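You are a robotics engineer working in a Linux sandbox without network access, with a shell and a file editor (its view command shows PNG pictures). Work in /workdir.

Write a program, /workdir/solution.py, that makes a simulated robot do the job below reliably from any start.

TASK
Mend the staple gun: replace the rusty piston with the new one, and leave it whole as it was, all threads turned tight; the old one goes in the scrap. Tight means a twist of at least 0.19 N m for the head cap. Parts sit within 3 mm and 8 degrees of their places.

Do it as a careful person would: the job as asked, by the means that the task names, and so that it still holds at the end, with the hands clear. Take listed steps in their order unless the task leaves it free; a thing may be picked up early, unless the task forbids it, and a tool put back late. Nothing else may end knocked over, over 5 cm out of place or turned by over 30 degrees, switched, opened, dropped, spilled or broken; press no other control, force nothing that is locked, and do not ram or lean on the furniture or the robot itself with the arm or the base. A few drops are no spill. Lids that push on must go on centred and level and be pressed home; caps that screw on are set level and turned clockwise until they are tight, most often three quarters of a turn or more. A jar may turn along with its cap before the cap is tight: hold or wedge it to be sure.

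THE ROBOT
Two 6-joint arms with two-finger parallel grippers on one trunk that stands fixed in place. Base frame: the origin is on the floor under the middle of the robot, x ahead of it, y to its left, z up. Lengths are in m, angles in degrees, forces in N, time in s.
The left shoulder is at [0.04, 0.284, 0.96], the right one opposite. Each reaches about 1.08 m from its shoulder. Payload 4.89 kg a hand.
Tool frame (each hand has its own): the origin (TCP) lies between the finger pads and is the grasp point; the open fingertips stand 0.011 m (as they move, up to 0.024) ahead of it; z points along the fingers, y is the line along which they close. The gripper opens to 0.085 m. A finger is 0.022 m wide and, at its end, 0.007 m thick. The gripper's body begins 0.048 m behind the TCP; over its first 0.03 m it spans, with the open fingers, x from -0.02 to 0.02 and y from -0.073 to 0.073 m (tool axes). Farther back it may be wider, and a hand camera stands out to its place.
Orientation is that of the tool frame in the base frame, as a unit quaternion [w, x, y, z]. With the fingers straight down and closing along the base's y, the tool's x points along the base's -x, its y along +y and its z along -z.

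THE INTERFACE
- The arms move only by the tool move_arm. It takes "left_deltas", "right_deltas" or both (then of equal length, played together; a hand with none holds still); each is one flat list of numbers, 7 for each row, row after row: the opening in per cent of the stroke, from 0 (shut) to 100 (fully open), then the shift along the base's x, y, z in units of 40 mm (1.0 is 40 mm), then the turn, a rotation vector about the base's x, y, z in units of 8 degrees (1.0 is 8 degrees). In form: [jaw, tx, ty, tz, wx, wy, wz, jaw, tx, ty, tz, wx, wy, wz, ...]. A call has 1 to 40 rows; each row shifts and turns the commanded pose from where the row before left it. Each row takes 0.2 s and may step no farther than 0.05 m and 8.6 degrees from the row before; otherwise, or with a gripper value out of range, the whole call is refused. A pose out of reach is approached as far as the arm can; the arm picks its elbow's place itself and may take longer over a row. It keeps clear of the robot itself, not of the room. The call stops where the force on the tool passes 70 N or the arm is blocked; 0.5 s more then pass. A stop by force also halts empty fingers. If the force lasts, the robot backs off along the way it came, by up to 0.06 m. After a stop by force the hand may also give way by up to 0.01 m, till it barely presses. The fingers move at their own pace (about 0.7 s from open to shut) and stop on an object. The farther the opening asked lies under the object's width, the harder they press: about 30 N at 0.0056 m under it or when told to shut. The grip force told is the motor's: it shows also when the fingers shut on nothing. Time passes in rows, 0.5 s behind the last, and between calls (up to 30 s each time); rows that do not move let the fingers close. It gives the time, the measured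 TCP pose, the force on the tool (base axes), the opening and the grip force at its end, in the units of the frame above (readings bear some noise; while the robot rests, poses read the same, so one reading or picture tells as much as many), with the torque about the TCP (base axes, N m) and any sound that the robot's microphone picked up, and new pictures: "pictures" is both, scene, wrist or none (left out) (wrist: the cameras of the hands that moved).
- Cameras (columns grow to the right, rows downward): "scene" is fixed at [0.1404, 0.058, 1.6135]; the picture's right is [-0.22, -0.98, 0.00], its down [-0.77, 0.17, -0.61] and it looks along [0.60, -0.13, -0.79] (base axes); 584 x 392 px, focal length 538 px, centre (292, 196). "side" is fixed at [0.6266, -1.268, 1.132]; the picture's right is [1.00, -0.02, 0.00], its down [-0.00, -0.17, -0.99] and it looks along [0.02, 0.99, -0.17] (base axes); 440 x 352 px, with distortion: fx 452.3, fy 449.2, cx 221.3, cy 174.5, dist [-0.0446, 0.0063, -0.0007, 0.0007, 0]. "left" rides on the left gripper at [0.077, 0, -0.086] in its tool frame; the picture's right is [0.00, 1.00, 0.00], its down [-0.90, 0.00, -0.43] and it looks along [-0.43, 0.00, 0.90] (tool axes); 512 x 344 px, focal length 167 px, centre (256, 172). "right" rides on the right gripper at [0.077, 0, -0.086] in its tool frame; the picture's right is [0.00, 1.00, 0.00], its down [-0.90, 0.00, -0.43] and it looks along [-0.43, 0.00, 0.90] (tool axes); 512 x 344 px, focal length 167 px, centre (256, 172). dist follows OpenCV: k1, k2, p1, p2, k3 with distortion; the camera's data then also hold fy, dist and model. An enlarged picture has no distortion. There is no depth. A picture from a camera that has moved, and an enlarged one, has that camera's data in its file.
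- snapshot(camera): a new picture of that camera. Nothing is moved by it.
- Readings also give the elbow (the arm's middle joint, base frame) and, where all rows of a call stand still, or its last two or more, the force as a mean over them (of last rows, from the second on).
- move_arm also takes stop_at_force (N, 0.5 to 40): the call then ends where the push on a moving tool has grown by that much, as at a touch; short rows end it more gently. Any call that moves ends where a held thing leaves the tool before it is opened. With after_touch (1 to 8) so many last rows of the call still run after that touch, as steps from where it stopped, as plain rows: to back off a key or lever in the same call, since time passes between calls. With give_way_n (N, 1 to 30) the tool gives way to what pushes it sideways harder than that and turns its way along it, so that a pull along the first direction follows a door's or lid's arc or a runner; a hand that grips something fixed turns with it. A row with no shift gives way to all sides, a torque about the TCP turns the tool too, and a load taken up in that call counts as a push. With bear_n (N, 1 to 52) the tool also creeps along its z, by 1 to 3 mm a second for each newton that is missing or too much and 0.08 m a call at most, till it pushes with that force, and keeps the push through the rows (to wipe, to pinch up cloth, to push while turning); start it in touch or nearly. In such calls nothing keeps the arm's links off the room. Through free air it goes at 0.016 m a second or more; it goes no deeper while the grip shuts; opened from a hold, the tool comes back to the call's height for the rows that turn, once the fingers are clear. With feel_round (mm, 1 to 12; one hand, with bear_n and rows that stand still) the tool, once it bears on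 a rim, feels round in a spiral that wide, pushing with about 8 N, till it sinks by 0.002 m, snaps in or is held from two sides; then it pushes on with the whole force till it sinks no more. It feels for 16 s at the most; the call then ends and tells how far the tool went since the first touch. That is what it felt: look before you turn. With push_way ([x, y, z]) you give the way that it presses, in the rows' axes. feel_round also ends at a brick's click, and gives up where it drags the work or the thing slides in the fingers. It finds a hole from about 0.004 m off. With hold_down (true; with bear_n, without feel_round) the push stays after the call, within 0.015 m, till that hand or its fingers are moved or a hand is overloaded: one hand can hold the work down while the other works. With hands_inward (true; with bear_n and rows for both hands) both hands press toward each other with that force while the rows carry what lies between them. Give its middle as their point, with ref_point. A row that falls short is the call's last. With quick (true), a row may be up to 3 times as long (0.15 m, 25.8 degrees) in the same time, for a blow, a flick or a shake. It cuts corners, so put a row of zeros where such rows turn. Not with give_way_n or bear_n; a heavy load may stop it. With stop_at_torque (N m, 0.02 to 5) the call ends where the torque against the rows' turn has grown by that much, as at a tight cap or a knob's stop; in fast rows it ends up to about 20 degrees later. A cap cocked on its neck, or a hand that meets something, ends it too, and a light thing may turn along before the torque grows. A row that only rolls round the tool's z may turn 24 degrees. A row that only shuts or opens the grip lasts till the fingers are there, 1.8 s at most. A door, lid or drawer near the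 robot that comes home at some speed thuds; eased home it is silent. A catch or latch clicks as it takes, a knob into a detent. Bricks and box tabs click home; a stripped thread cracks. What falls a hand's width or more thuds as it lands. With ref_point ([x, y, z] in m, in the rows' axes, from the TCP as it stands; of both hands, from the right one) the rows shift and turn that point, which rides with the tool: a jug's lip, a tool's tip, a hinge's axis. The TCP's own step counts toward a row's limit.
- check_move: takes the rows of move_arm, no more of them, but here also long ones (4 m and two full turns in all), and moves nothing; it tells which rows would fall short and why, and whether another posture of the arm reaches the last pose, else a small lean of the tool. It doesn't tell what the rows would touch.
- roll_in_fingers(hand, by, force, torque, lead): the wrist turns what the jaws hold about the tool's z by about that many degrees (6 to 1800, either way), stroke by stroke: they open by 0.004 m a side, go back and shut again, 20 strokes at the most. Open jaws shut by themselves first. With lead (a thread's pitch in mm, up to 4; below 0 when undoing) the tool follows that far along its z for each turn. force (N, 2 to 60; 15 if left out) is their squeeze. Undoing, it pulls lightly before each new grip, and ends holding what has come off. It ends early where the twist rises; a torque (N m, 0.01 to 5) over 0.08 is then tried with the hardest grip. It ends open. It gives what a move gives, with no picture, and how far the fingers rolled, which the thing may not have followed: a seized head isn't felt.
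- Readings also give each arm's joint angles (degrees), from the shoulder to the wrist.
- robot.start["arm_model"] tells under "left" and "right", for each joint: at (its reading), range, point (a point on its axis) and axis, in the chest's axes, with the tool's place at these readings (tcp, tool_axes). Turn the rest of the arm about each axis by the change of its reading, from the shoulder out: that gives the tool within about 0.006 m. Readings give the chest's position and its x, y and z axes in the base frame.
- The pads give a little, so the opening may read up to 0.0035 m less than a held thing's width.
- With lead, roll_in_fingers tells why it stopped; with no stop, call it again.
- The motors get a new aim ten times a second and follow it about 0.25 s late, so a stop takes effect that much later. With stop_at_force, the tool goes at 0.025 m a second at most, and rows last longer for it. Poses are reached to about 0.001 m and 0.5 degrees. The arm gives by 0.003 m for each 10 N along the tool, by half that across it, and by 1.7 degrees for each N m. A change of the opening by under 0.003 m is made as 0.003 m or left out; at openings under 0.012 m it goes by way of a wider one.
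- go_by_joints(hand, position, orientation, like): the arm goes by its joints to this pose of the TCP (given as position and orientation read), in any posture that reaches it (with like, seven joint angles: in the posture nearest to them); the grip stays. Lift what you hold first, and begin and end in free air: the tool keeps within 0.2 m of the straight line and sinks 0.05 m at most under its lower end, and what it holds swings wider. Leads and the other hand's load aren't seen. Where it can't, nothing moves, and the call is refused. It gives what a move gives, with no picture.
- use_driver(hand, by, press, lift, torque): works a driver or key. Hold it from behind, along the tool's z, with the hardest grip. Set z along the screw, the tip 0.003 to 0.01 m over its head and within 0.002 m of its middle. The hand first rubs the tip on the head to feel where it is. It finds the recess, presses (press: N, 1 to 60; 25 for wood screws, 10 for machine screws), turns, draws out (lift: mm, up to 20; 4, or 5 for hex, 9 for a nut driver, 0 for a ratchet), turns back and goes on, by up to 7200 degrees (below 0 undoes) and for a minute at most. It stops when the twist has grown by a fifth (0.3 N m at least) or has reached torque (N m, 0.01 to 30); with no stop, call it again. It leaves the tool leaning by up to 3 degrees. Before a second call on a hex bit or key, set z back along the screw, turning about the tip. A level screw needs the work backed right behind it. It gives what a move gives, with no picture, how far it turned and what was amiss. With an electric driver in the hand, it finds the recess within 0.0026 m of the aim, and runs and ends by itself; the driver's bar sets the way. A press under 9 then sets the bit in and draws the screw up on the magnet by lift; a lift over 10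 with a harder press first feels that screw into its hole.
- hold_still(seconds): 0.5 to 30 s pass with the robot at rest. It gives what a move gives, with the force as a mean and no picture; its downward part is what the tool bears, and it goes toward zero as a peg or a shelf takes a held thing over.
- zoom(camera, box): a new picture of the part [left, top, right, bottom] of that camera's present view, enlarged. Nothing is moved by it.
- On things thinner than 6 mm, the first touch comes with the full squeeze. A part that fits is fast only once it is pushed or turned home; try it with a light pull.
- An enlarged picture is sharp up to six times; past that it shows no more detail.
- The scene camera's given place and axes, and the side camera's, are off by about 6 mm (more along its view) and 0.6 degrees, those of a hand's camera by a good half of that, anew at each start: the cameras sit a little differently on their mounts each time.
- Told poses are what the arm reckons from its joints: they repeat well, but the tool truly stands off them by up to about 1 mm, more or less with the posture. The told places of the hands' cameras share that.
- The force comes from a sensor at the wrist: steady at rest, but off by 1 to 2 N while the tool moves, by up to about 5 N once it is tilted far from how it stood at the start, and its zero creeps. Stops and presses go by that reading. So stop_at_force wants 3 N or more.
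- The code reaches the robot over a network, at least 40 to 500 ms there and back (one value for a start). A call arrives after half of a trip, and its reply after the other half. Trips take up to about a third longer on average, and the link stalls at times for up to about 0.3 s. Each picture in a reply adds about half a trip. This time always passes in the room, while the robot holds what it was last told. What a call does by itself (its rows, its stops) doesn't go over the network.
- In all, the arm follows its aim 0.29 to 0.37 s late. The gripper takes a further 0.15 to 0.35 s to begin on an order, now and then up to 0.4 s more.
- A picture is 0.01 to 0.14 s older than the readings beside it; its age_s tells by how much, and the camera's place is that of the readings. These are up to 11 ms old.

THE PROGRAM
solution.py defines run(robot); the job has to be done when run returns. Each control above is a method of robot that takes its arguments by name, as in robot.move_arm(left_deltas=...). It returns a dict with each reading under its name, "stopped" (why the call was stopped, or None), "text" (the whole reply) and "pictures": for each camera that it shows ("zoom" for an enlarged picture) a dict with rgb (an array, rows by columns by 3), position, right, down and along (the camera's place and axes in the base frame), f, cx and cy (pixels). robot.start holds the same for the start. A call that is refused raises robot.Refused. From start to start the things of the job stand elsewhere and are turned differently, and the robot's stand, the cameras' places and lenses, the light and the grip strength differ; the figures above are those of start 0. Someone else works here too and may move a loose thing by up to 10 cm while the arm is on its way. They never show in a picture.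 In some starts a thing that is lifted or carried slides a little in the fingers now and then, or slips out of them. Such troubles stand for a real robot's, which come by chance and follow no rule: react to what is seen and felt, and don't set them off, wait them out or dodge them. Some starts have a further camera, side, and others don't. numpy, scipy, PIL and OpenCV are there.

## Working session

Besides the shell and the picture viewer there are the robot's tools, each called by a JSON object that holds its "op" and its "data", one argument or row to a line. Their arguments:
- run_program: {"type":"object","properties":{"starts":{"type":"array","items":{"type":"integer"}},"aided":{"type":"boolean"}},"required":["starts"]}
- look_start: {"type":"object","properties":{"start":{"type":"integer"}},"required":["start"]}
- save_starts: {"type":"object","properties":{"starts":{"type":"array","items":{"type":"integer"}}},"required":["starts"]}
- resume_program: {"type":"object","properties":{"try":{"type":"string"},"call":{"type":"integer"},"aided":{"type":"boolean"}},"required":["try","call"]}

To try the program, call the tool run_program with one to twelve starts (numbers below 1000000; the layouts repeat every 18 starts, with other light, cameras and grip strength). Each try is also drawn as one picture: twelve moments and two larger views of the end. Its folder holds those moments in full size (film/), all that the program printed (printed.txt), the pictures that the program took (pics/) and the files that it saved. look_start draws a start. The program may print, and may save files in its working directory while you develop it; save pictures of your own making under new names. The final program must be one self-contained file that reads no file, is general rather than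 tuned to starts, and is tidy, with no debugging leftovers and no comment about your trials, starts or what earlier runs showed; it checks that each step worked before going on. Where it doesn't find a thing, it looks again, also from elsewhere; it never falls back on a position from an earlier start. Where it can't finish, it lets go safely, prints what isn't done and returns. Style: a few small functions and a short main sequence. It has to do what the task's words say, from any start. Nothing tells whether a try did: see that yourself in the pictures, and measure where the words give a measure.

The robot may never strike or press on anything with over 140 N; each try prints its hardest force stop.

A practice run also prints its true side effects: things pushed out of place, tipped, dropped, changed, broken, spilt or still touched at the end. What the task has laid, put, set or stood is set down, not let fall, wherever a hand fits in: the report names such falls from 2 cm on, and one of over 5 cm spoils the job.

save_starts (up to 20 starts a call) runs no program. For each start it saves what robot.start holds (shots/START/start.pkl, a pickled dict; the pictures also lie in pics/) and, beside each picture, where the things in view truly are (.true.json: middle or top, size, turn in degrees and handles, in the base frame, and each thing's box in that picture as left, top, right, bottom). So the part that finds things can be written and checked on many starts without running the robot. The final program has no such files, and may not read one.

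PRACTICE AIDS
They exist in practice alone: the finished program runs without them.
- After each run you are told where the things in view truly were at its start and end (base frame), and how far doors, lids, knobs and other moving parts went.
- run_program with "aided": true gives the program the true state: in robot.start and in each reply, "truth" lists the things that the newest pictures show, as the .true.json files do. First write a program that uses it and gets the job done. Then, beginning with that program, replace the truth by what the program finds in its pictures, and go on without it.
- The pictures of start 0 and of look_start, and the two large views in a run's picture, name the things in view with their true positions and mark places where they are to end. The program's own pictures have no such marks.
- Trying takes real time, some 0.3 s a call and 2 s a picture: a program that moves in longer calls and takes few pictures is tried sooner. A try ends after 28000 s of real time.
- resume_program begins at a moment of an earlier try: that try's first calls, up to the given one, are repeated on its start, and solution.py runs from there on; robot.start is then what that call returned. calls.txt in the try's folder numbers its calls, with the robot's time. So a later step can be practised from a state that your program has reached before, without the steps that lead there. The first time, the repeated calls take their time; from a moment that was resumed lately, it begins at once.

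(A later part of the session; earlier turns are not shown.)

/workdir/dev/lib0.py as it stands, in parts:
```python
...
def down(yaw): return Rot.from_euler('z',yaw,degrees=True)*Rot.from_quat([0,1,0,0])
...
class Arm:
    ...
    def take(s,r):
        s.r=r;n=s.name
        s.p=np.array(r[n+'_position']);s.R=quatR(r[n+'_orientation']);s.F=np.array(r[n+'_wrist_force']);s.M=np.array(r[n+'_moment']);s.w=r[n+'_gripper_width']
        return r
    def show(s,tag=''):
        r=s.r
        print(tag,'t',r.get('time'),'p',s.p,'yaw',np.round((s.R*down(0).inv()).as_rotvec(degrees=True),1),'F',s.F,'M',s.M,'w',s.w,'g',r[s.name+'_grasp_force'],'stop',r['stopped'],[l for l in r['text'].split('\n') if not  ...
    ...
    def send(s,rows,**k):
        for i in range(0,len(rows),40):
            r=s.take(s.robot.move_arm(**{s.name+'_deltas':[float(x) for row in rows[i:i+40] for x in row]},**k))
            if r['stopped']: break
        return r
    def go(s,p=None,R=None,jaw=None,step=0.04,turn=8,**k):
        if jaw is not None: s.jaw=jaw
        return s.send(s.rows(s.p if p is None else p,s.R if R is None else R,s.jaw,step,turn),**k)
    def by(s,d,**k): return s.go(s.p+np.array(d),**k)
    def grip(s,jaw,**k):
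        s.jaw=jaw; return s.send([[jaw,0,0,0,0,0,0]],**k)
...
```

```bash
cd /workdir; d=$(ls -d runs/*|tail -1); cat $d/printed.txt | head -42 | cut -c1-900; cat > /tmp/t.py <<E
import json,glob,numpy as np,cv2
fs=sorted(glob.glob('$d/pics/*zoom.png'))
out=[]
P=np.array([0.62,-0.45,1.0])
for f in fs:
    c=json.load(open(f[:-3]+'json'));im=cv2.imread(f)
    xs,zs=np.meshgrid(np.arange(-0.13,0.13,0.0005),np.arange(0.26,-0.04,-0.0005))
    d=np.stack([xs,0*xs,zs],-1)+P-c['position'];z=d@c['along']
    o=cv2.remap(im,(c['cx']+c['f']*(d@c['right'])/z).astype('f4'),(c['cy']+c['f']*(d@c['down'])/z).astype('f4'),1)
    o=(255*(o/255)**0.55).astype('u1')
    for k in range(20,520,40): cv2.line(o,(k,0),(k,600),(0,200,0) if k!=260 else (0,0,255),1)
    for k in range(0,600,40): cv2.line(o,(0,k),(520,k),(0,200,0) if k!=520 else (0,0,255),1)
    out.append(o)
cv2.imwrite('/tmp/m.png',np.vstack([np.hstack(out[:3]),np.hstack(out[3:6])]))
E
python3 /tmp/t.py
```

```text
 t 3.9 p [ 0.6197 -0.4501  0.9996] yaw [0.2 0.  0. ] F [-0.3  0.   0.1] M [-0.02 -0.03 -0.01] w 0.0851 g 0.0 stop None []
 t 7.1 p [ 0.6208 -0.4502  0.9997] yaw [-0.  -0.3 90.3] F [ 0.3 -0.1 -0.4] M [0.03 0.04 0.01] w 0.0851 g 0.1 stop None []
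 t 8.0 p [ 0.6207 -0.4502  0.9998] yaw [-0.1 -0.3 90.2] F [ 0.3  0.1 -0.3] M [-0.01  0.04  0.02] w 0.0851 g 0.0 stop None []
 t 9.6 p [ 0.6207 -0.4502  0.9997] yaw [-0.1 -0.3 90.2] F [ 0.2  0.1 -0.2] M [-0.01  0.03  0.01] w 0.0511 g 0.1 stop None []
 t 11.2 p [ 0.6207 -0.4502  0.9997] yaw [-0.1 -0.3 90.2] F [ 0.2  0.2 -0.4] M [-0.02  0.04  0.  ] w 0.0304 g 0.0 stop None []
 t 12.8 p [ 0.6207 -0.4502  0.9997] yaw [-0.1 -0.3 90.2] F [ 0.3  0.  -0.2] M [0.01 0.04 0.02] w 0.0 g 22.1 stop None []
 t 16.0 p [ 0.6201 -0.4496  0.9998] yaw [ 0.   0.  -0.3] F [ 0.4 -0.8  0. ] M [0.13 0.05 0.02] w 0.0 g 22.2 stop None []
[ 1.5 -1.6  7.7] [ 0.4 -0.  -0.2] [ 0.   0.  -0.2]
[ 1.3 -6.4  4.3] [-0.2 -0.1 -0. ] [ 0.   0.  -0.2]
[15.6 11.4 -8.4] [ 0.2 -0.6 -0.2] [-0.1  0.1 -0.2]
[-15.2  -7.5   0.5] [ 0.2 -0.3  0. ] [ 0.   0.  -0.2]
[-1.2 -0.1 -0.6] [0.4 0.5 0.7] [ 0.   0.  -0.2]
[-0.4 -0.3 -0.2] [ 0.6 -0.3 -0.3] [ 0.   0.  -0.2]
[ 0.2  0.5 -0.1] [ 0.6 -0.  -0.3] [ 0.   0.  -0.2]
[ 0.7 -0.3  0.2] [-0.1  0.3 -0.5] [ 0.   0.  -0.2]
[ 0.5  0.  -0.4] [ 0.6  0.3 -0.1] [ 0.   0.  -0.2]
[-0.5 -0.2  0.1] [-0.3 -0.3 -0.1] [ 0.   0.  -0.2]
[-12.1  -2.5  -1.9] [ 0.2 -0.4 -0.7] [ 0.   0.  -0.2]
[6.5 2.6 4.3] [-0.1  0.   0.1] [-0.1  0.1 -0.2]
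[-7.8 -1.6  9.4] [0.3 0.2 0.1] [ 0.   0.  -0.2]
[ 17.9 -15.1  18.2] [-0.4  0.1  0.4] [ 0.   0.1 -0.2]
[0.7 0.4 0.1] [ 0.2  0.4 -0.1] [ 0.   0.  -0.2]
[-0.2  0.7  1. ] [ 0.3 -0.3 -0.1] [ 0.   0.  -0.2]
[0.9 0.7 0.2] [ 0.5 -0.2 -0.3] [ 0.   0.1 -0.2]
[-0.6 -0.   0.3] [ 0.3 -0.1  0.5] [ 0.   0.  -0.2]
[-0.6  0.2  0.2] [-0.   0.2  0.5] [ 0.   0.  -0.2]
[ 0.3 -0.6 -0.3] [0.4 0.4 0.6] [ 0.   0.  -0.2]
[ -5.2 -14.   20.9] [ 0.1 -0.1  0.3] [ 0.   0.  -0.2]
[-6.   3.9 -3.1] [ 0.1 -0.6 -0.2] [ 0.   0.  -0.2]
[19.  15.8  7.6] [ 0.1 -0.1 -0.2] [-0.1  0.1 -0.2]
[-26.4   0.6   8.2] [ 0.1 -0.7 -0.3] [ 0.  -0.1 -0.2]
[ 0.5 -0.3  0.9] [ 0.1 -0.  -0.2] [ 0.   0.  -0.2]
[-0.7 -0.3  0.5] [0.5 0.1 0.3] [ 0.   0.  -0.2]
[0.  1.  0.1] [-0.1 -0.1  0.3] [ 0.   0.  -0.2]
[-0.3 -0.2 -0.5] [-0.1 -0.3 -0.1] [ 0.   0.  -0.2]
[-0.6  0.3  0.3] [ 0.6 -0.6 -0.4] [ 0.   0.  -0.2]
[ 0.6 -0.4  0.8] [-0.3 -0.4 -0.3] [ 0.   0.  -0.2]
[-0.3 -0.4 -0.3]
{'stopped': None, 'text': 'right hand would fall short: row 1, 2 (row 1: joint 3 at its end (1 is at the shoulder); short by 0.101 m and 0.0 degrees; no clear posture reaches the last pose from here)', 'right hand would fall short': 'row 1, 2 (row 1: joint 3 at its end (1 is at the shoulder); short by 0.101 m and 0.0 degrees; no clear posture reaches the last pose from here)', 'pictures': {}}
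```

View /tmp/m.png

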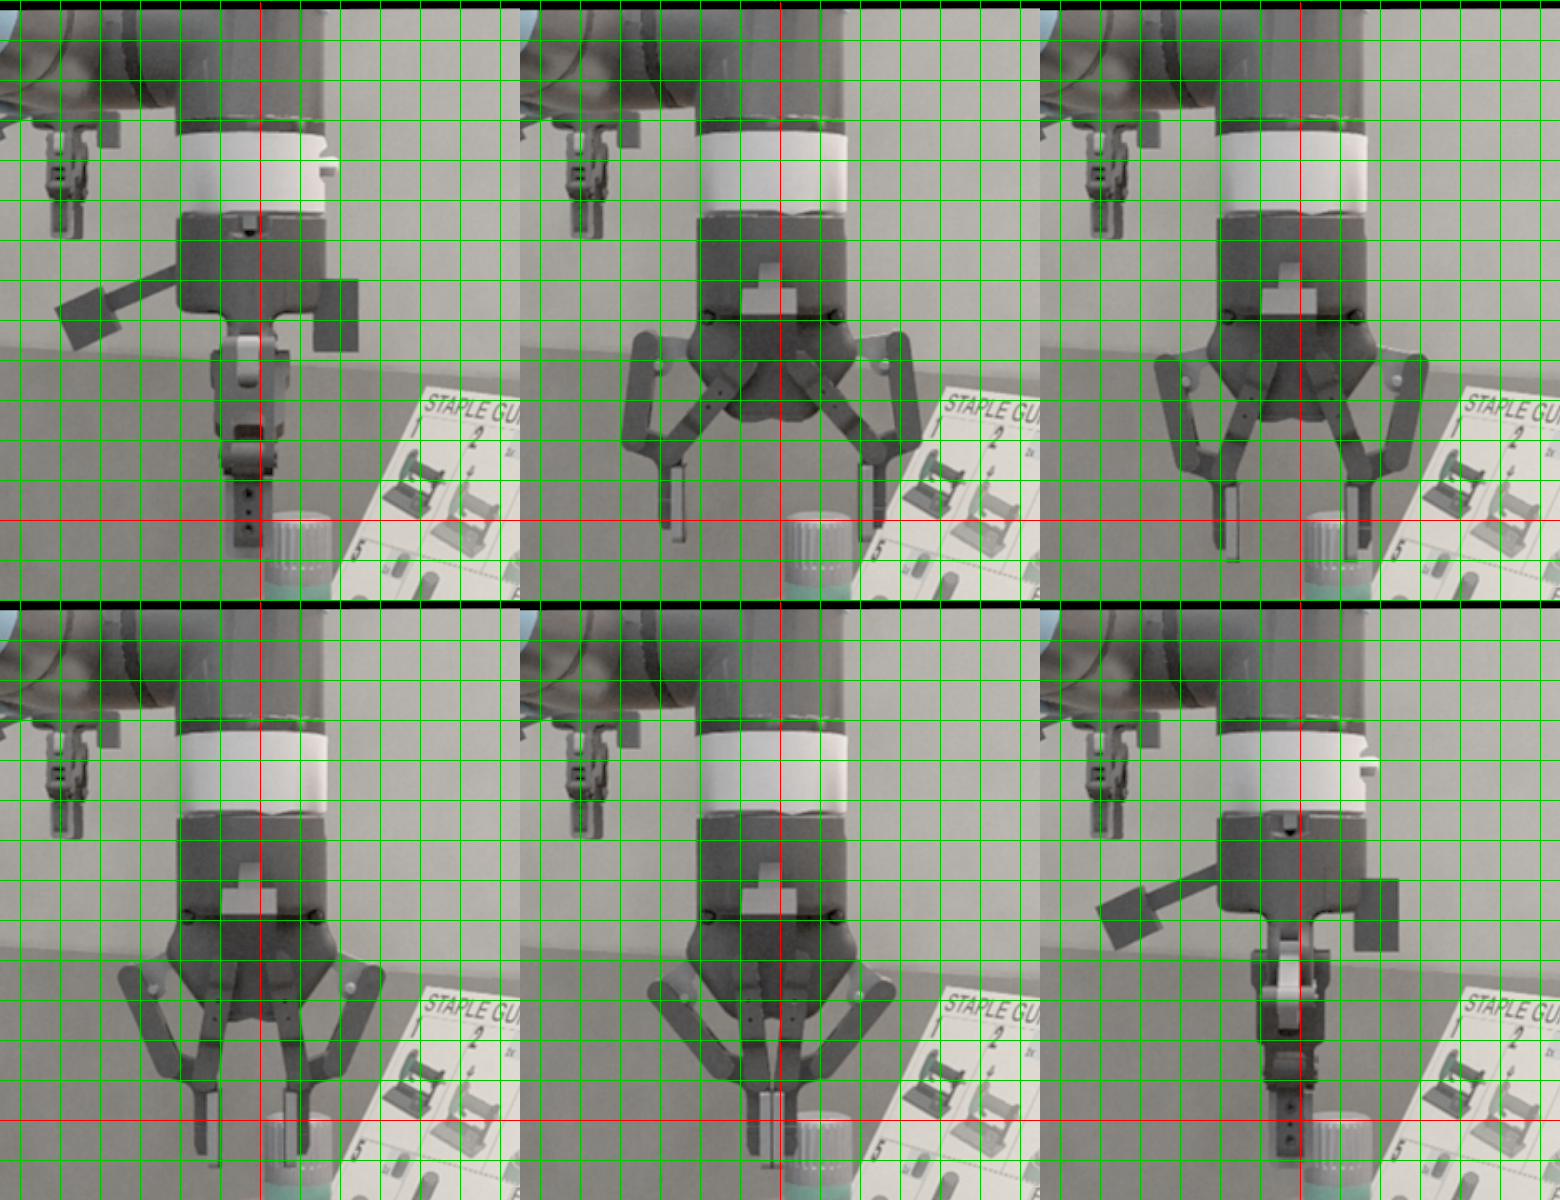

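```bash
cd /workdir; sed -n 36,43p runs/005_start0/calls.txt; cat > dev/e.py <<'E'
def T(robot,*names):
    r=robot.snapshot(camera='scene');r2=robot.snapshot(camera='left')
    d={t['name']:t for t in r['truth']+r2['truth']}
    print('      ',[(n,d[n]['centre'],d[n]['tilt'],d[n]['yaw']) for n in names if n in d])
def run(robot):
    L=Arm(robot,'left');Rr=Arm(robot,'right');L.jaw=33
    ax=np.array([0.6488,0.0001,0.0])
    np.set_printoptions(suppress=True,precision=4)
    R0=down(0)
    for off in ([0,0],[0,-1],[0,-2],[0,-3],[0,-4],[0,1],[0,2],[2,-1],[3,-1],[-2,-1],[0,-1]):
        o=np.array([off[0]/1000,off[1]/1000,0])
        L.go(ax+o+[0,0,0.937],R0)
        L.by([0,0,-0.025],stop_at_force=3,step=0.004)
        print(off,'z',L.p[2],'xy',(L.p-ax)[:2]*1000,L.F,L.r['stopped'] is not None)
        if off!=[0,-1]: L.go([L.p[0],L.p[1],0.937])
    L.grip(60);L.by([0,0,0.08]);T(robot,'head valve','valve spring')
    L.go([0.6003,0.1997,0.99],R0,jaw=100);L.go([0.6003,0.1997,0.784],R0);L.grip(40);L.by([0,0,0.22])
    ax=np.array([0.6495,-0.0006,0])
    L.go(ax+[0,0,1.0],R0);L.go(ax+[0,0,0.95],R0)
    L.by([0,0,-0.03],stop_at_force=4,step=0.004);L.show('cap on');T(robot,'head cap','head valve','valve spring')
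    L.go(None,down(0)); 
    for i in range(16):
        L.send([[40,0,0,-1.5/40/24,0,0,-15/8]]*6,stop_at_torque=0.1);L.show();T(robot,'head cap')
        if L.r['stopped']: break
        L.grip(80);L.send([[80,0,0,0,0,0,22.5/8]]*4);L.grip(40)
    L.take(robot.roll_in_fingers(hand='left',by=360,lead=1.5,torque=0.25,force=25));L.show();T(robot,'head cap')
E
cat dev/lib0.py dev/e.py > solution.py
```

```text
36 230.4 s zoom
37 230.6 s zoom
38 230.7 s snapshot
39 230.8 s zoom
40 233.2 s move_arm
41 234.8 s move_arm
42 236.6 s move_arm
43 237.9 s move_arm
```

{"op": "resume_program", "data": {
  "try": "005_start0",
  "call": 35,
  "aided": true
}}

```text
start 0: the program ran to its end; ended at 376 s after 123 calls; force stops 0; side effects: none; picture: runs/009_start0/film.png
truly, at the start (base frame, m): new piston middle [0.561, -0.024, 0.75], turned 20.0 degrees; head cap middle [0.649, -0.001, 0.907], turned -45.0 degrees; scrap top [0.807, -0.267, 0.744], turned -44.0 degrees; piston holder middle [0.491, 0.096, 0.779], turned -39.0 degrees
truly, at the end (base frame, m): new piston middle [0.561, -0.024, 0.75], turned 20.0 degrees; head cap middle [0.649, -0.001, 0.907], turned -4.0 degrees; scrap top [0.807, -0.267, 0.744], turned -44.0 degrees; piston holder middle [0.491, 0.096, 0.779], turned -39.0 degrees; leaflet middle [0.829, 0.131, 0.873], turned -62.0 degrees; scrap tray middle [0.807, -0.267, 0.755], turned -44.0 degrees
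.04 0.12 0.  ] w 0.0522 g 29.8 stop None []
       [('head cap', [0.649, -0.001, 0.911], 0, -100.0)]
 t 297.9 p [ 0.6497 -0.0001  0.9321] yaw [ -0.3   0.  -89.7] F [0.2 0.  0.1] M [ 0.02  0.02 -0.02] w 0.0511 g 29.8 stop None []
       [('head cap', [0.649, -0.001, 0.911], 0, 171.0)]
 t 304.4 p [ 0.6494 -0.0003  0.9316] yaw [ -0.3   0.  -89.8] F [ 0.2 -0.1  0.4] M [-0.01  0.05  0.  ] w 0.0522 g 29.7 stop None []
       [('head cap', [0.649, -0.001, 0.91], 0, 81.0)]
 t 310.8 p [ 0.6494 -0.0003  0.9312] yaw [ -0.3   0.  -90. ] F [ 0.8 -0.3  2.7] M [0.03 0.11 0.03] w 0.0511 g 29.9 stop None []
       [('head cap', [0.649, -0.001, 0.91], 0, -10.0)]
 t 317.3 p [ 0.6495 -0.0004  0.9304] yaw [ -0.4  -0.1 -89.7] F [ 0.5 -0.3  3. ] M [0.03 0.06 0.  ] w 0.0522 g 29.4 stop None []
       [('head cap', [0.649, -0.001, 0.91], 0, -100.0)]
 t 323.7 p [ 0.6495 -0.0005  0.93  ] yaw [ -0.3  -0.1 -90.1] F [0.2 0.6 3.1] M [-0.13  0.02  0.03] w 0.0511 g 29.4 stop None []
       [('head cap', [0.649, -0.001, 0.909], 0, 170.0)]
 t 330.2 p [ 0.6496 -0.0007  0.929 ] yaw [ -0.5   0.4 -89.9] F [0.5 0.  0.7] M [-0.04  0.09  0.03] w 0.0522 g 29.7 stop None []
       [('head cap', [0.649, -0.001, 0.909], 0, 79.0)]
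 t 336.7 p [ 0.6496 -0.0007  0.9287] yaw [ -0.5   0.1 -90.1] F [ 0.4 -0.4  3.6] M [0.04 0.09 0.04] w 0.0508 g 30.1 stop None []
       [('head cap', [0.649, -0.001, 0.909], 0, -11.0)]
 t 342.8 p [ 0.6494 -0.0005  0.928 ] yaw [ -0.3   0.  -89.8] F [-0.4  0.2  2.5] M [-0.06 -0.04  0.03] w 0.0522 g 30.0 stop None []
       [('head cap', [0.649, -0.001, 0.908], 0, -101.0)]
 t 349.4 p [ 0.6495 -0.0005  0.9275] yaw [ -0.4  -0.1 -89.8] F [-0.4  0.   0.6] M [-0.05  0.   -0.01] w 0.0508 g 30.0 stop None []
       [('head cap', [0.649, -0.001, 0.908], 0, 169.0)]
 t 356.3 p [ 0.6496 -0.0005  0.9273] yaw [ -0.5   0.1 -90.1] F [ 1.1 -0.4  3.3] M [-0.03  0.08  0.02] w 0.0522 g 30.1 stop None []
       [('head cap', [0.649, -0.001, 0.907], 0, 79.0)]
 t 362.7 p [ 0.6495 -0.0004  0.9263] yaw [ -0.5  -0.1 -73.2] F [1.  0.4 0.9] M [-0.08  0.07 -0.23] w 0.0508 g 29.7 stop stopped in row 6 (left hand): the torque grew by the amount asked; the commanded pose is now the measured one []
       [('head cap', [0.649, -0.001, 0.907], 0, 5.0)]
 t 375.5 p [ 0.6495 -0.0004  0.9264] yaw [ -0.5   0.  -80.9] F [0.1 0.1 0. ] M [-0.03  0.01 -0.02] w 0.0644 g 0.0 stop the twist at the wrist rose to the torque asked for ['fingers rolled: 0.0', 'strokes: 2']
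       [('head cap', [0.649, -0.001, 0.907], 0, -4.0)]
```

```bash
cd /workdir; d=$(ls -d runs/*|tail -1); cat $d/printed.txt | head -24 | cut -c1-260
```

```text
[0, 0] z 0.916 xy [ 0.6 -0.1] [ 0.4 -0.6  0.9] True
[0, -1] z 0.9162 xy [ 0.1 -1.3] [1.3 0.1 0.8] True
[0, -2] z 0.9288 xy [-0.1 -2.2] [ 0.8 -0.6  0.5] True
[0, -3] z 0.929 xy [-0.2 -2.7] [0.3 1.5 0.9] True
[0, -4] z 0.9298 xy [ 0.5 -4.2] [ 0.  -0.3  0.5] True
[0, 1] z 0.916 xy [-0.7  0.1] [0.7 0.1 1.3] True
[0, 2] z 0.93 xy [-0.4  2.4] [ 0.6 -0.3  1.3] True
[2, -1] z 0.9287 xy [ 1.5 -1.1] [ 0.4  1.  -0.4] True
[3, -1] z 0.9293 xy [ 2.6 -0.6] [ 1.1 -0.5  0.4] True
[-2, -1] z 0.9285 xy [-1.1 -0.7] [ 0.2 -1.1  0.1] True
[0, -1] z 0.916 xy [ 0.  -1.3] [ 1.5 -0.3  1.4] True
       [('head valve', [0.649, -0.002, 0.903], 0, -45.0), ('valve spring', [0.649, -0.002, 0.918], 0, -45.0)]
cap on t 281.9 p [0.65   0.0001 0.9334] yaw [ 0.2  0.2 -0.2] F [0.1 0.4 0.4] M [-0.07  0.01 -0.02] w 0.0511 g 30.3 stop stopped in row 6 (left hand): the force on the tool changed by as much as was asked; the commanded pose now lies on the row's line, as far a
       [('head cap', [0.65, -0.001, 0.915], 1, 81.0), ('head valve', [0.649, -0.002, 0.903], 0, -45.0), ('valve spring', [0.649, -0.002, 0.918], 0, -45.0)]
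 t 284.9 p [0.6495 0.0001 0.9333] yaw [ -0.3   0.  -89.8] F [ 1.  -1.1 -0.4] M [ 0.15  0.15 -0.02] w 0.0511 g 29.5 stop None []
       [('head cap', [0.649, -0.002, 0.914], 1, -8.0)]
 t 291.7 p [ 0.6498 -0.0002  0.9325] yaw [ -0.4   0.1 -89.7] F [ 0.7 -0.3  0.5] M [0.04 0.12 0.  ] w 0.0522 g 29.8 stop None []
       [('head cap', [0.649, -0.001, 0.911], 0, -100.0)]
 t 297.9 p [ 0.6497 -0.0001  0.9321] yaw [ -0.3   0.  -89.7] F [0.2 0.  0.1] M [ 0.02  0.02 -0.02] w 0.0511 g 29.8 stop None []
       [('head cap', [0.649, -0.001, 0.911], 0, 171.0)]
 t 304.4 p [ 0.6494 -0.0003  0.9316] yaw [ -0.3   0.  -89.8] F [ 0.2 -0.1  0.4] M [-0.01  0.05  0.  ] w 0.0522 g 29.7 stop None []
       [('head cap', [0.649, -0.001, 0.91], 0, 81.0)]
 t 310.8 p [ 0.6494 -0.0003  0.9312] yaw [ -0.3   0.  -90. ] F [ 0.8 -0.3  2.7] M [0.03 0.11 0.03] w 0.0511 g 29.9 stop None []
       [('head cap', [0.649, -0.001, 0.91], 0, -10.0)]
```

```bash
cd /workdir; tail -8 runs/009_start0/calls.txt; cat > dev/e.py <<'E'
def T(robot,*names):
    r2=robot.snapshot(camera='left')
    d={t['name']:t for t in r2['truth']}
    print('      ',[(n,d[n]['centre'],d[n]['tilt'],d[n]['yaw']) for n in names if n in d])
def run(robot):
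    L=Arm(robot,'left');L.jaw=0
    np.set_printoptions(suppress=True,precision=4)
    L.grip(0)
    for i in range(22):
        L.send([[0,0,0,0,0,0,-3/8]]);print(np.round((L.R*down(0).inv()).as_rotvec(degrees=True)[2],1),L.M[2],L.F,L.w,L.r['stopped'],[l for l in L.r['text'].split('\n') if 'sound' in l or 'hear' in l])
        if i%4==3: T(robot,'head cap')
    print(L.r['text'])
E
cat dev/lib0.py dev/e.py > solution.py
```

```text
151 359.4 s move_arm
152 360.9 s move_arm
153 362.7 s move_arm
154 362.8 s snapshot
155 362.9 s snapshot
156 375.5 s roll_in_fingers
157 375.6 s snapshot
158 375.7 s snapshot
```

{"op": "resume_program", "data": {
  "try": "009_start0",
  "call": 156,
  "aided": true
}}

```text
start 0: the program ran to its end; ended at 397 s after 28 calls; force stops 0; side effects: wgun cap is still touched; picture: runs/010_start0/film.png
truly, at the start (base frame, m): new piston middle [0.561, -0.024, 0.75], turned 20.0 degrees; head cap middle [0.649, -0.001, 0.907], turned -45.0 degrees; scrap top [0.807, -0.267, 0.744], turned -44.0 degrees; piston holder middle [0.491, 0.096, 0.779], turned -39.0 degrees
truly, at the end (base frame, m): new piston middle [0.561, -0.024, 0.75], turned 20.0 degrees; head valve middle [0.649, -0.002, 0.903], turned -45.0 degrees; head cap middle [0.649, -0.001, 0.907], turned -13.0 degrees; scrap top [0.807, -0.267, 0.744], turned -44.0 degrees; piston holder middle [0.491, 0.096, 0.779], turned -39.0 degrees; leaflet middle [0.829, 0.131, 0.873], turned -62.0 degrees; scrap tray middle [0.807, -0.267, 0.755], turned -44.0 degrees
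-83.4 0.31 [ 0.  -0.3  0.4] 0.0508 None []
-86.4 0.34 [ 0.3 -0.4  0.1] 0.0508 None []
-89.4 0.34 [0.5 0.1 0.2] 0.0508 None []
-91.8 0.68 [ 1.  -2.   0.4] 0.0511 None []
       [('head cap', [0.649, -0.001, 0.907], 0, -13.0)]
-94.6 0.67 [-0.7 -0.6  0. ] 0.0514 None []
-97.9 0.48 [ 0.2 -0.7  0.1] 0.0514 None []
-101.2 0.4 [0.3 0.6 0.2] 0.0522 None []
-104.2 0.3 [0.2 0.  0. ] 0.0522 None []
       [('head cap', [0.649, -0.001, 0.907], 0, -13.0)]
-107.4 0.22 [ 0.6 -0.2  0.5] 0.0514 None []
-110.7 0.13 [0.4 0.1 0.1] 0.0514 None []
-113.9 0.04 [ 0.2 -0.1  0.7] 0.0508 None []
-116.0 0.57 [ 0.2 -0.2  0.5] 0.0508 None []
       [('head cap', [0.649, -0.001, 0.907], 0, -13.0)]
-118.6 0.68 [0.1 0.8 0.9] 0.0511 None []
-121.8 0.52 [ 0.5 -0.1  0.5] 0.0514 None []
-125.2 0.43 [0.1 0.5 0.4] 0.0522 None []
-128.2 0.35 [ 0.2 -0.2  0.2] 0.0522 None []
       [('head cap', [0.649, -0.001, 0.907], 0, -13.0)]
-131.5 0.25 [ 0.5 -0.6  0.3] 0.0522 None []
-134.5 0.19 [0.5 0.6 0. ] 0.0514 None []
-137.4 0.1 [-0.4 -0.1  0.8] 0.0511 None []
-140.4 0.17 [ 0.4  0.3 -0.7] 0.0508 None []
       [('head cap', [0.649, -0.001, 0.907], 0, -13.0)]
-142.7 0.68 [ 2.7  1.3 -0.1] 0.0508 None []
-145.8 0.64 [-0.5  0.5 -0.2] 0.0514 None []
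time: 397.3
left_position: [0.649, -0.0006, 0.9267]
left_orientation: [0.0, 0.956, 0.294, -0.004]
left_wrist_force: [-0.5, 0.5, -0.2]
left_moment: [-0.05, 0.08, 0.64]
left_gripper_width: 0.0514
left_grasp_force: 29.6
left_joint angles: [24.8, 35.3, 0.0, 75.3, 110.2, 89.7, -121.0]
left_elbow: [0.28, 0.3109, 1.3069]
right_position: [0.5056, -0.4122, 1.1514]
right_orientation: [0.0, 0.0, 1.0, 0.001]
right_wrist_force: [0.9, 0.0, -0.1]
right_moment: [-0.03, 0.14, 0.01]
right_gripper_width: 0.0851
right_grasp_force: 0.0
right_joint angles: [-16.5, -9.0, 0.0, 97.0, 88.0, 89.9, -16.5]
right_elbow: [-0.0019, -0.394, 1.3802]
left joints allow a turn about the tool's z of: [50.0, -290.0]
chest position: [-0.0001, -0.0001, 0.96]
chest axes: [[1.0, 0.0, 0.0], [0.0, 1.0, 0.0], [0.0, 0.0, 1.0]]
```

```bash
cd /workdir; cat > dev/core.py <<'E'
import cv2
import numpy as np
from scipy import ndimage, optimize
from scipy.spatial.transform import Rotation

UP = np.array([0.0, 0.0, 1.0])
STROKE = 0.085
UPPER_ARM, FOREARM, WRIST_OFFSET, WRIST_LINK, TOOL = 0.425, 0.392, 0.134, 0.100, 0.242
CAMERA_PLACE = np.array([0.077, 0.0, -0.086])


def unit(v):
    return v / np.linalg.norm(v, axis=-1, keepdims=True)


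def heading(degrees):
    a = np.radians(degrees)
    return np.stack([np.cos(a), np.sin(a), np.zeros_like(a)], -1)


def turn(axis, degrees):
    return Rotation.from_rotvec(np.multiply.outer(degrees, axis), degrees=True).as_matrix()


def frame(origin, axes=np.eye(3)):
    origin, axes = np.asarray(origin, float), np.asarray(axes, float)
    pose = np.zeros(np.broadcast_shapes(origin.shape[:-1], axes.shape[:-2]) + (4, 4))
    pose[..., :3, :3], pose[..., :3, 3], pose[..., 3, 3] = axes, origin, 1
    return pose


def place(pose):
    return pose[..., :3, 3]


def shifted(pose, shift):
    return frame(place(pose) + shift, pose[..., :3, :3])


class Arm:
    def __init__(self, robot, name):
        self.robot, self.name = robot, name
        self.side = 1 if name == "right" else -1
        self.base = np.add(robot.start["chest position"], robot.start["arm_model"][name]["point"][0])
        self.read(robot.start)
        self.aim, self.jaw = self.pose, STROKE

    def read(self, reply):
        w, x, y, z = reply[self.name + "_orientation"]
        self.pose = frame(reply[self.name + "_position"], Rotation.from_quat([x, y, z, w]).as_matrix())
        self.width, self.stopped = reply[self.name + "_gripper_width"], reply["stopped"]
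        self.reply = reply

    def wrist(self, point, along):
        centre = point - TOOL * along - self.base
        radius = np.maximum(np.hypot(centre[..., 0], centre[..., 1]), WRIST_OFFSET)
        swing = np.degrees(np.arctan2(centre[..., 1], centre[..., 0]) - self.side * np.arcsin(WRIST_OFFSET / radius))
        across = heading(swing + 90)
        return centre + self.base, across, unit(np.cross(along, across))

    def pose_at(self, point, spin=0.0, along=-UP):
        point, along = np.broadcast_arrays(np.asarray(point, float), along)
        link = self.wrist(point, along)[2]
        a = np.radians(spin)[..., None]
        x = -link * np.cos(a) - np.cross(along, link) * np.sin(a)
        return frame(point, np.stack([x, np.cross(along, x), np.broadcast_to(along, x.shape)], -1))

    def spin(self, pose):
        link = self.wrist(place(pose), pose[..., :3, 2])[2]
        return np.degrees(np.arctan2((link * pose[..., :3, 1]).sum(-1), -(link * pose[..., :3, 0]).sum(-1)))

    def line(self, start, end, step=0.04, angle=8.0):
        spins = self.spin(start), self.spin(end)
        lean = np.degrees(np.arccos(np.clip(start[:3, 2] @ end[:3, 2], -1, 1)))
        count = 1 + int(max(np.linalg.norm(place(end) - place(start)) / step, (lean + abs(spins[1] - spins[0])) / angle))
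        while True:
            t = np.linspace(0, 1, count + 1)
            mix = lambda a, b: np.multiply.outer(1 - t, a) + np.multiply.outer(t, b)
            poses = self.pose_at(mix(place(start), place(end)), mix(*spins), unit(mix(start[:3, 2], end[:3, 2])))
            if np.degrees(Rotation.from_matrix(poses[1:, :3, :3] @ poses[:-1, :3, :3].transpose(0, 2, 1)).magnitude()).max() <= angle:
                return poses[1:]
            count += 1

    def follow(self, poses, **options):
        for first in range(0, len(poses), 40):
            path = np.concatenate([[self.aim], poses[first:first + 40]])
            turns = Rotation.from_matrix(path[1:, :3, :3] @ path[:-1, :3, :3].transpose(0, 2, 1)).as_rotvec(degrees=True)
            rows = np.c_[np.full(len(turns), 100 * self.jaw / STROKE), np.diff(place(path), axis=0) / 0.04, turns / 8]
            self.read(self.robot.move_arm(**{self.name + "_deltas": rows.ravel().tolist()}, **options))
            self.aim = self.pose if self.stopped else path[-1]
            if self.stopped:
                return False
        return True

    def move(self, pose, step=0.04, angle=8.0, **options):
        return self.follow(self.line(self.aim, pose, step, angle), **options)
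E
cat > dev/e.py <<'E'
import json
def zoom(arm,pt,z):
    R=arm.pose[:3,:3];c=place(arm.pose)+R@CAMERA_PLACE;d=(np.array(pt)-c)@R
    x,y,zz=d[1],d@[-0.903,0,-0.43],d@[-0.43,0,0.903]
    u,v=np.clip(256+166.8*x/zz,256/z,512-256/z),np.clip(172+166.8*y/zz,172/z,344-172/z)
    return arm.robot.zoom(camera=arm.name,box=[float(u-256/z),float(v-172/z),float(u+256/z),float(v+172/z)])
def run(robot):
    import pickle
    np.set_printoptions(suppress=True,precision=4)
    T={t['name']:t for t in robot.start['truth']}
    cap=np.array(T['head cap']['centre'])+[0,0,0.025]
    arms=sorted([Arm(robot,'left'),Arm(robot,'right')],key=lambda a:np.linalg.norm(a.base-cap))
    a,b=arms
    D=[]
    def keep(tag,r,arm):
        for t in r.get('truth',[]): T[t['name']]=t
        for n,p in r['pictures'].items(): D.append((tag,n,p,arm.pose.copy(),arm.name,r.get('truth')))
    keep('start',robot.start,a)
    b.move(b.pose_at([0.38,-0.56*b.side,1.2]));print(b.stopped,b.spin(b.pose),b.reply[b.name+'_joint angles'])
    out=unit((cap-a.base)*[1,1,0]);ac=np.cross(UP,out)
    for k in (-1,0,1):
        p=cap-0.05*out+0.14*k*ac;p[2]=1.17
        a.move(a.pose_at(p),pictures='wrist');keep('survey',a.reply,a);print(a.stopped,place(a.pose)-p)
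        keep('survey2',zoom(a,[cap[0],cap[1],0.74],2),a)
    for sp,h,dx in ((0,0.04,0),(-120,0.04,0),(120,0.04,0),(0,0.09,0.05),(0,0.09,-0.05)):
        a.move(a.pose_at(cap+h*UP+dx*ac,sp),angle=20 if dx==0 and sp!=0 else 8);print(a.stopped,a.spin(a.pose),a.reply[a.name+'_joint angles'])
        keep('cap',zoom(a,cap,4),a)
    for n,h,z in (('piston holder',0.039,4),('new piston',0,3)):
        if n not in T: continue
        q=np.array(T[n]['centre'])+h*UP
        pose=a.pose_at([q[0],q[1],0.98]);pose=shifted(pose,-0.077*pose[:3,0])
        a.move(pose);keep(n,zoom(a,q,z+1),a);print(a.stopped,place(a.pose)-place(pose))
    pickle.dump((D,T),open('data.pkl','wb'))
E
cat dev/core.py dev/e.py > solution.py
```

```text
(no output)
```

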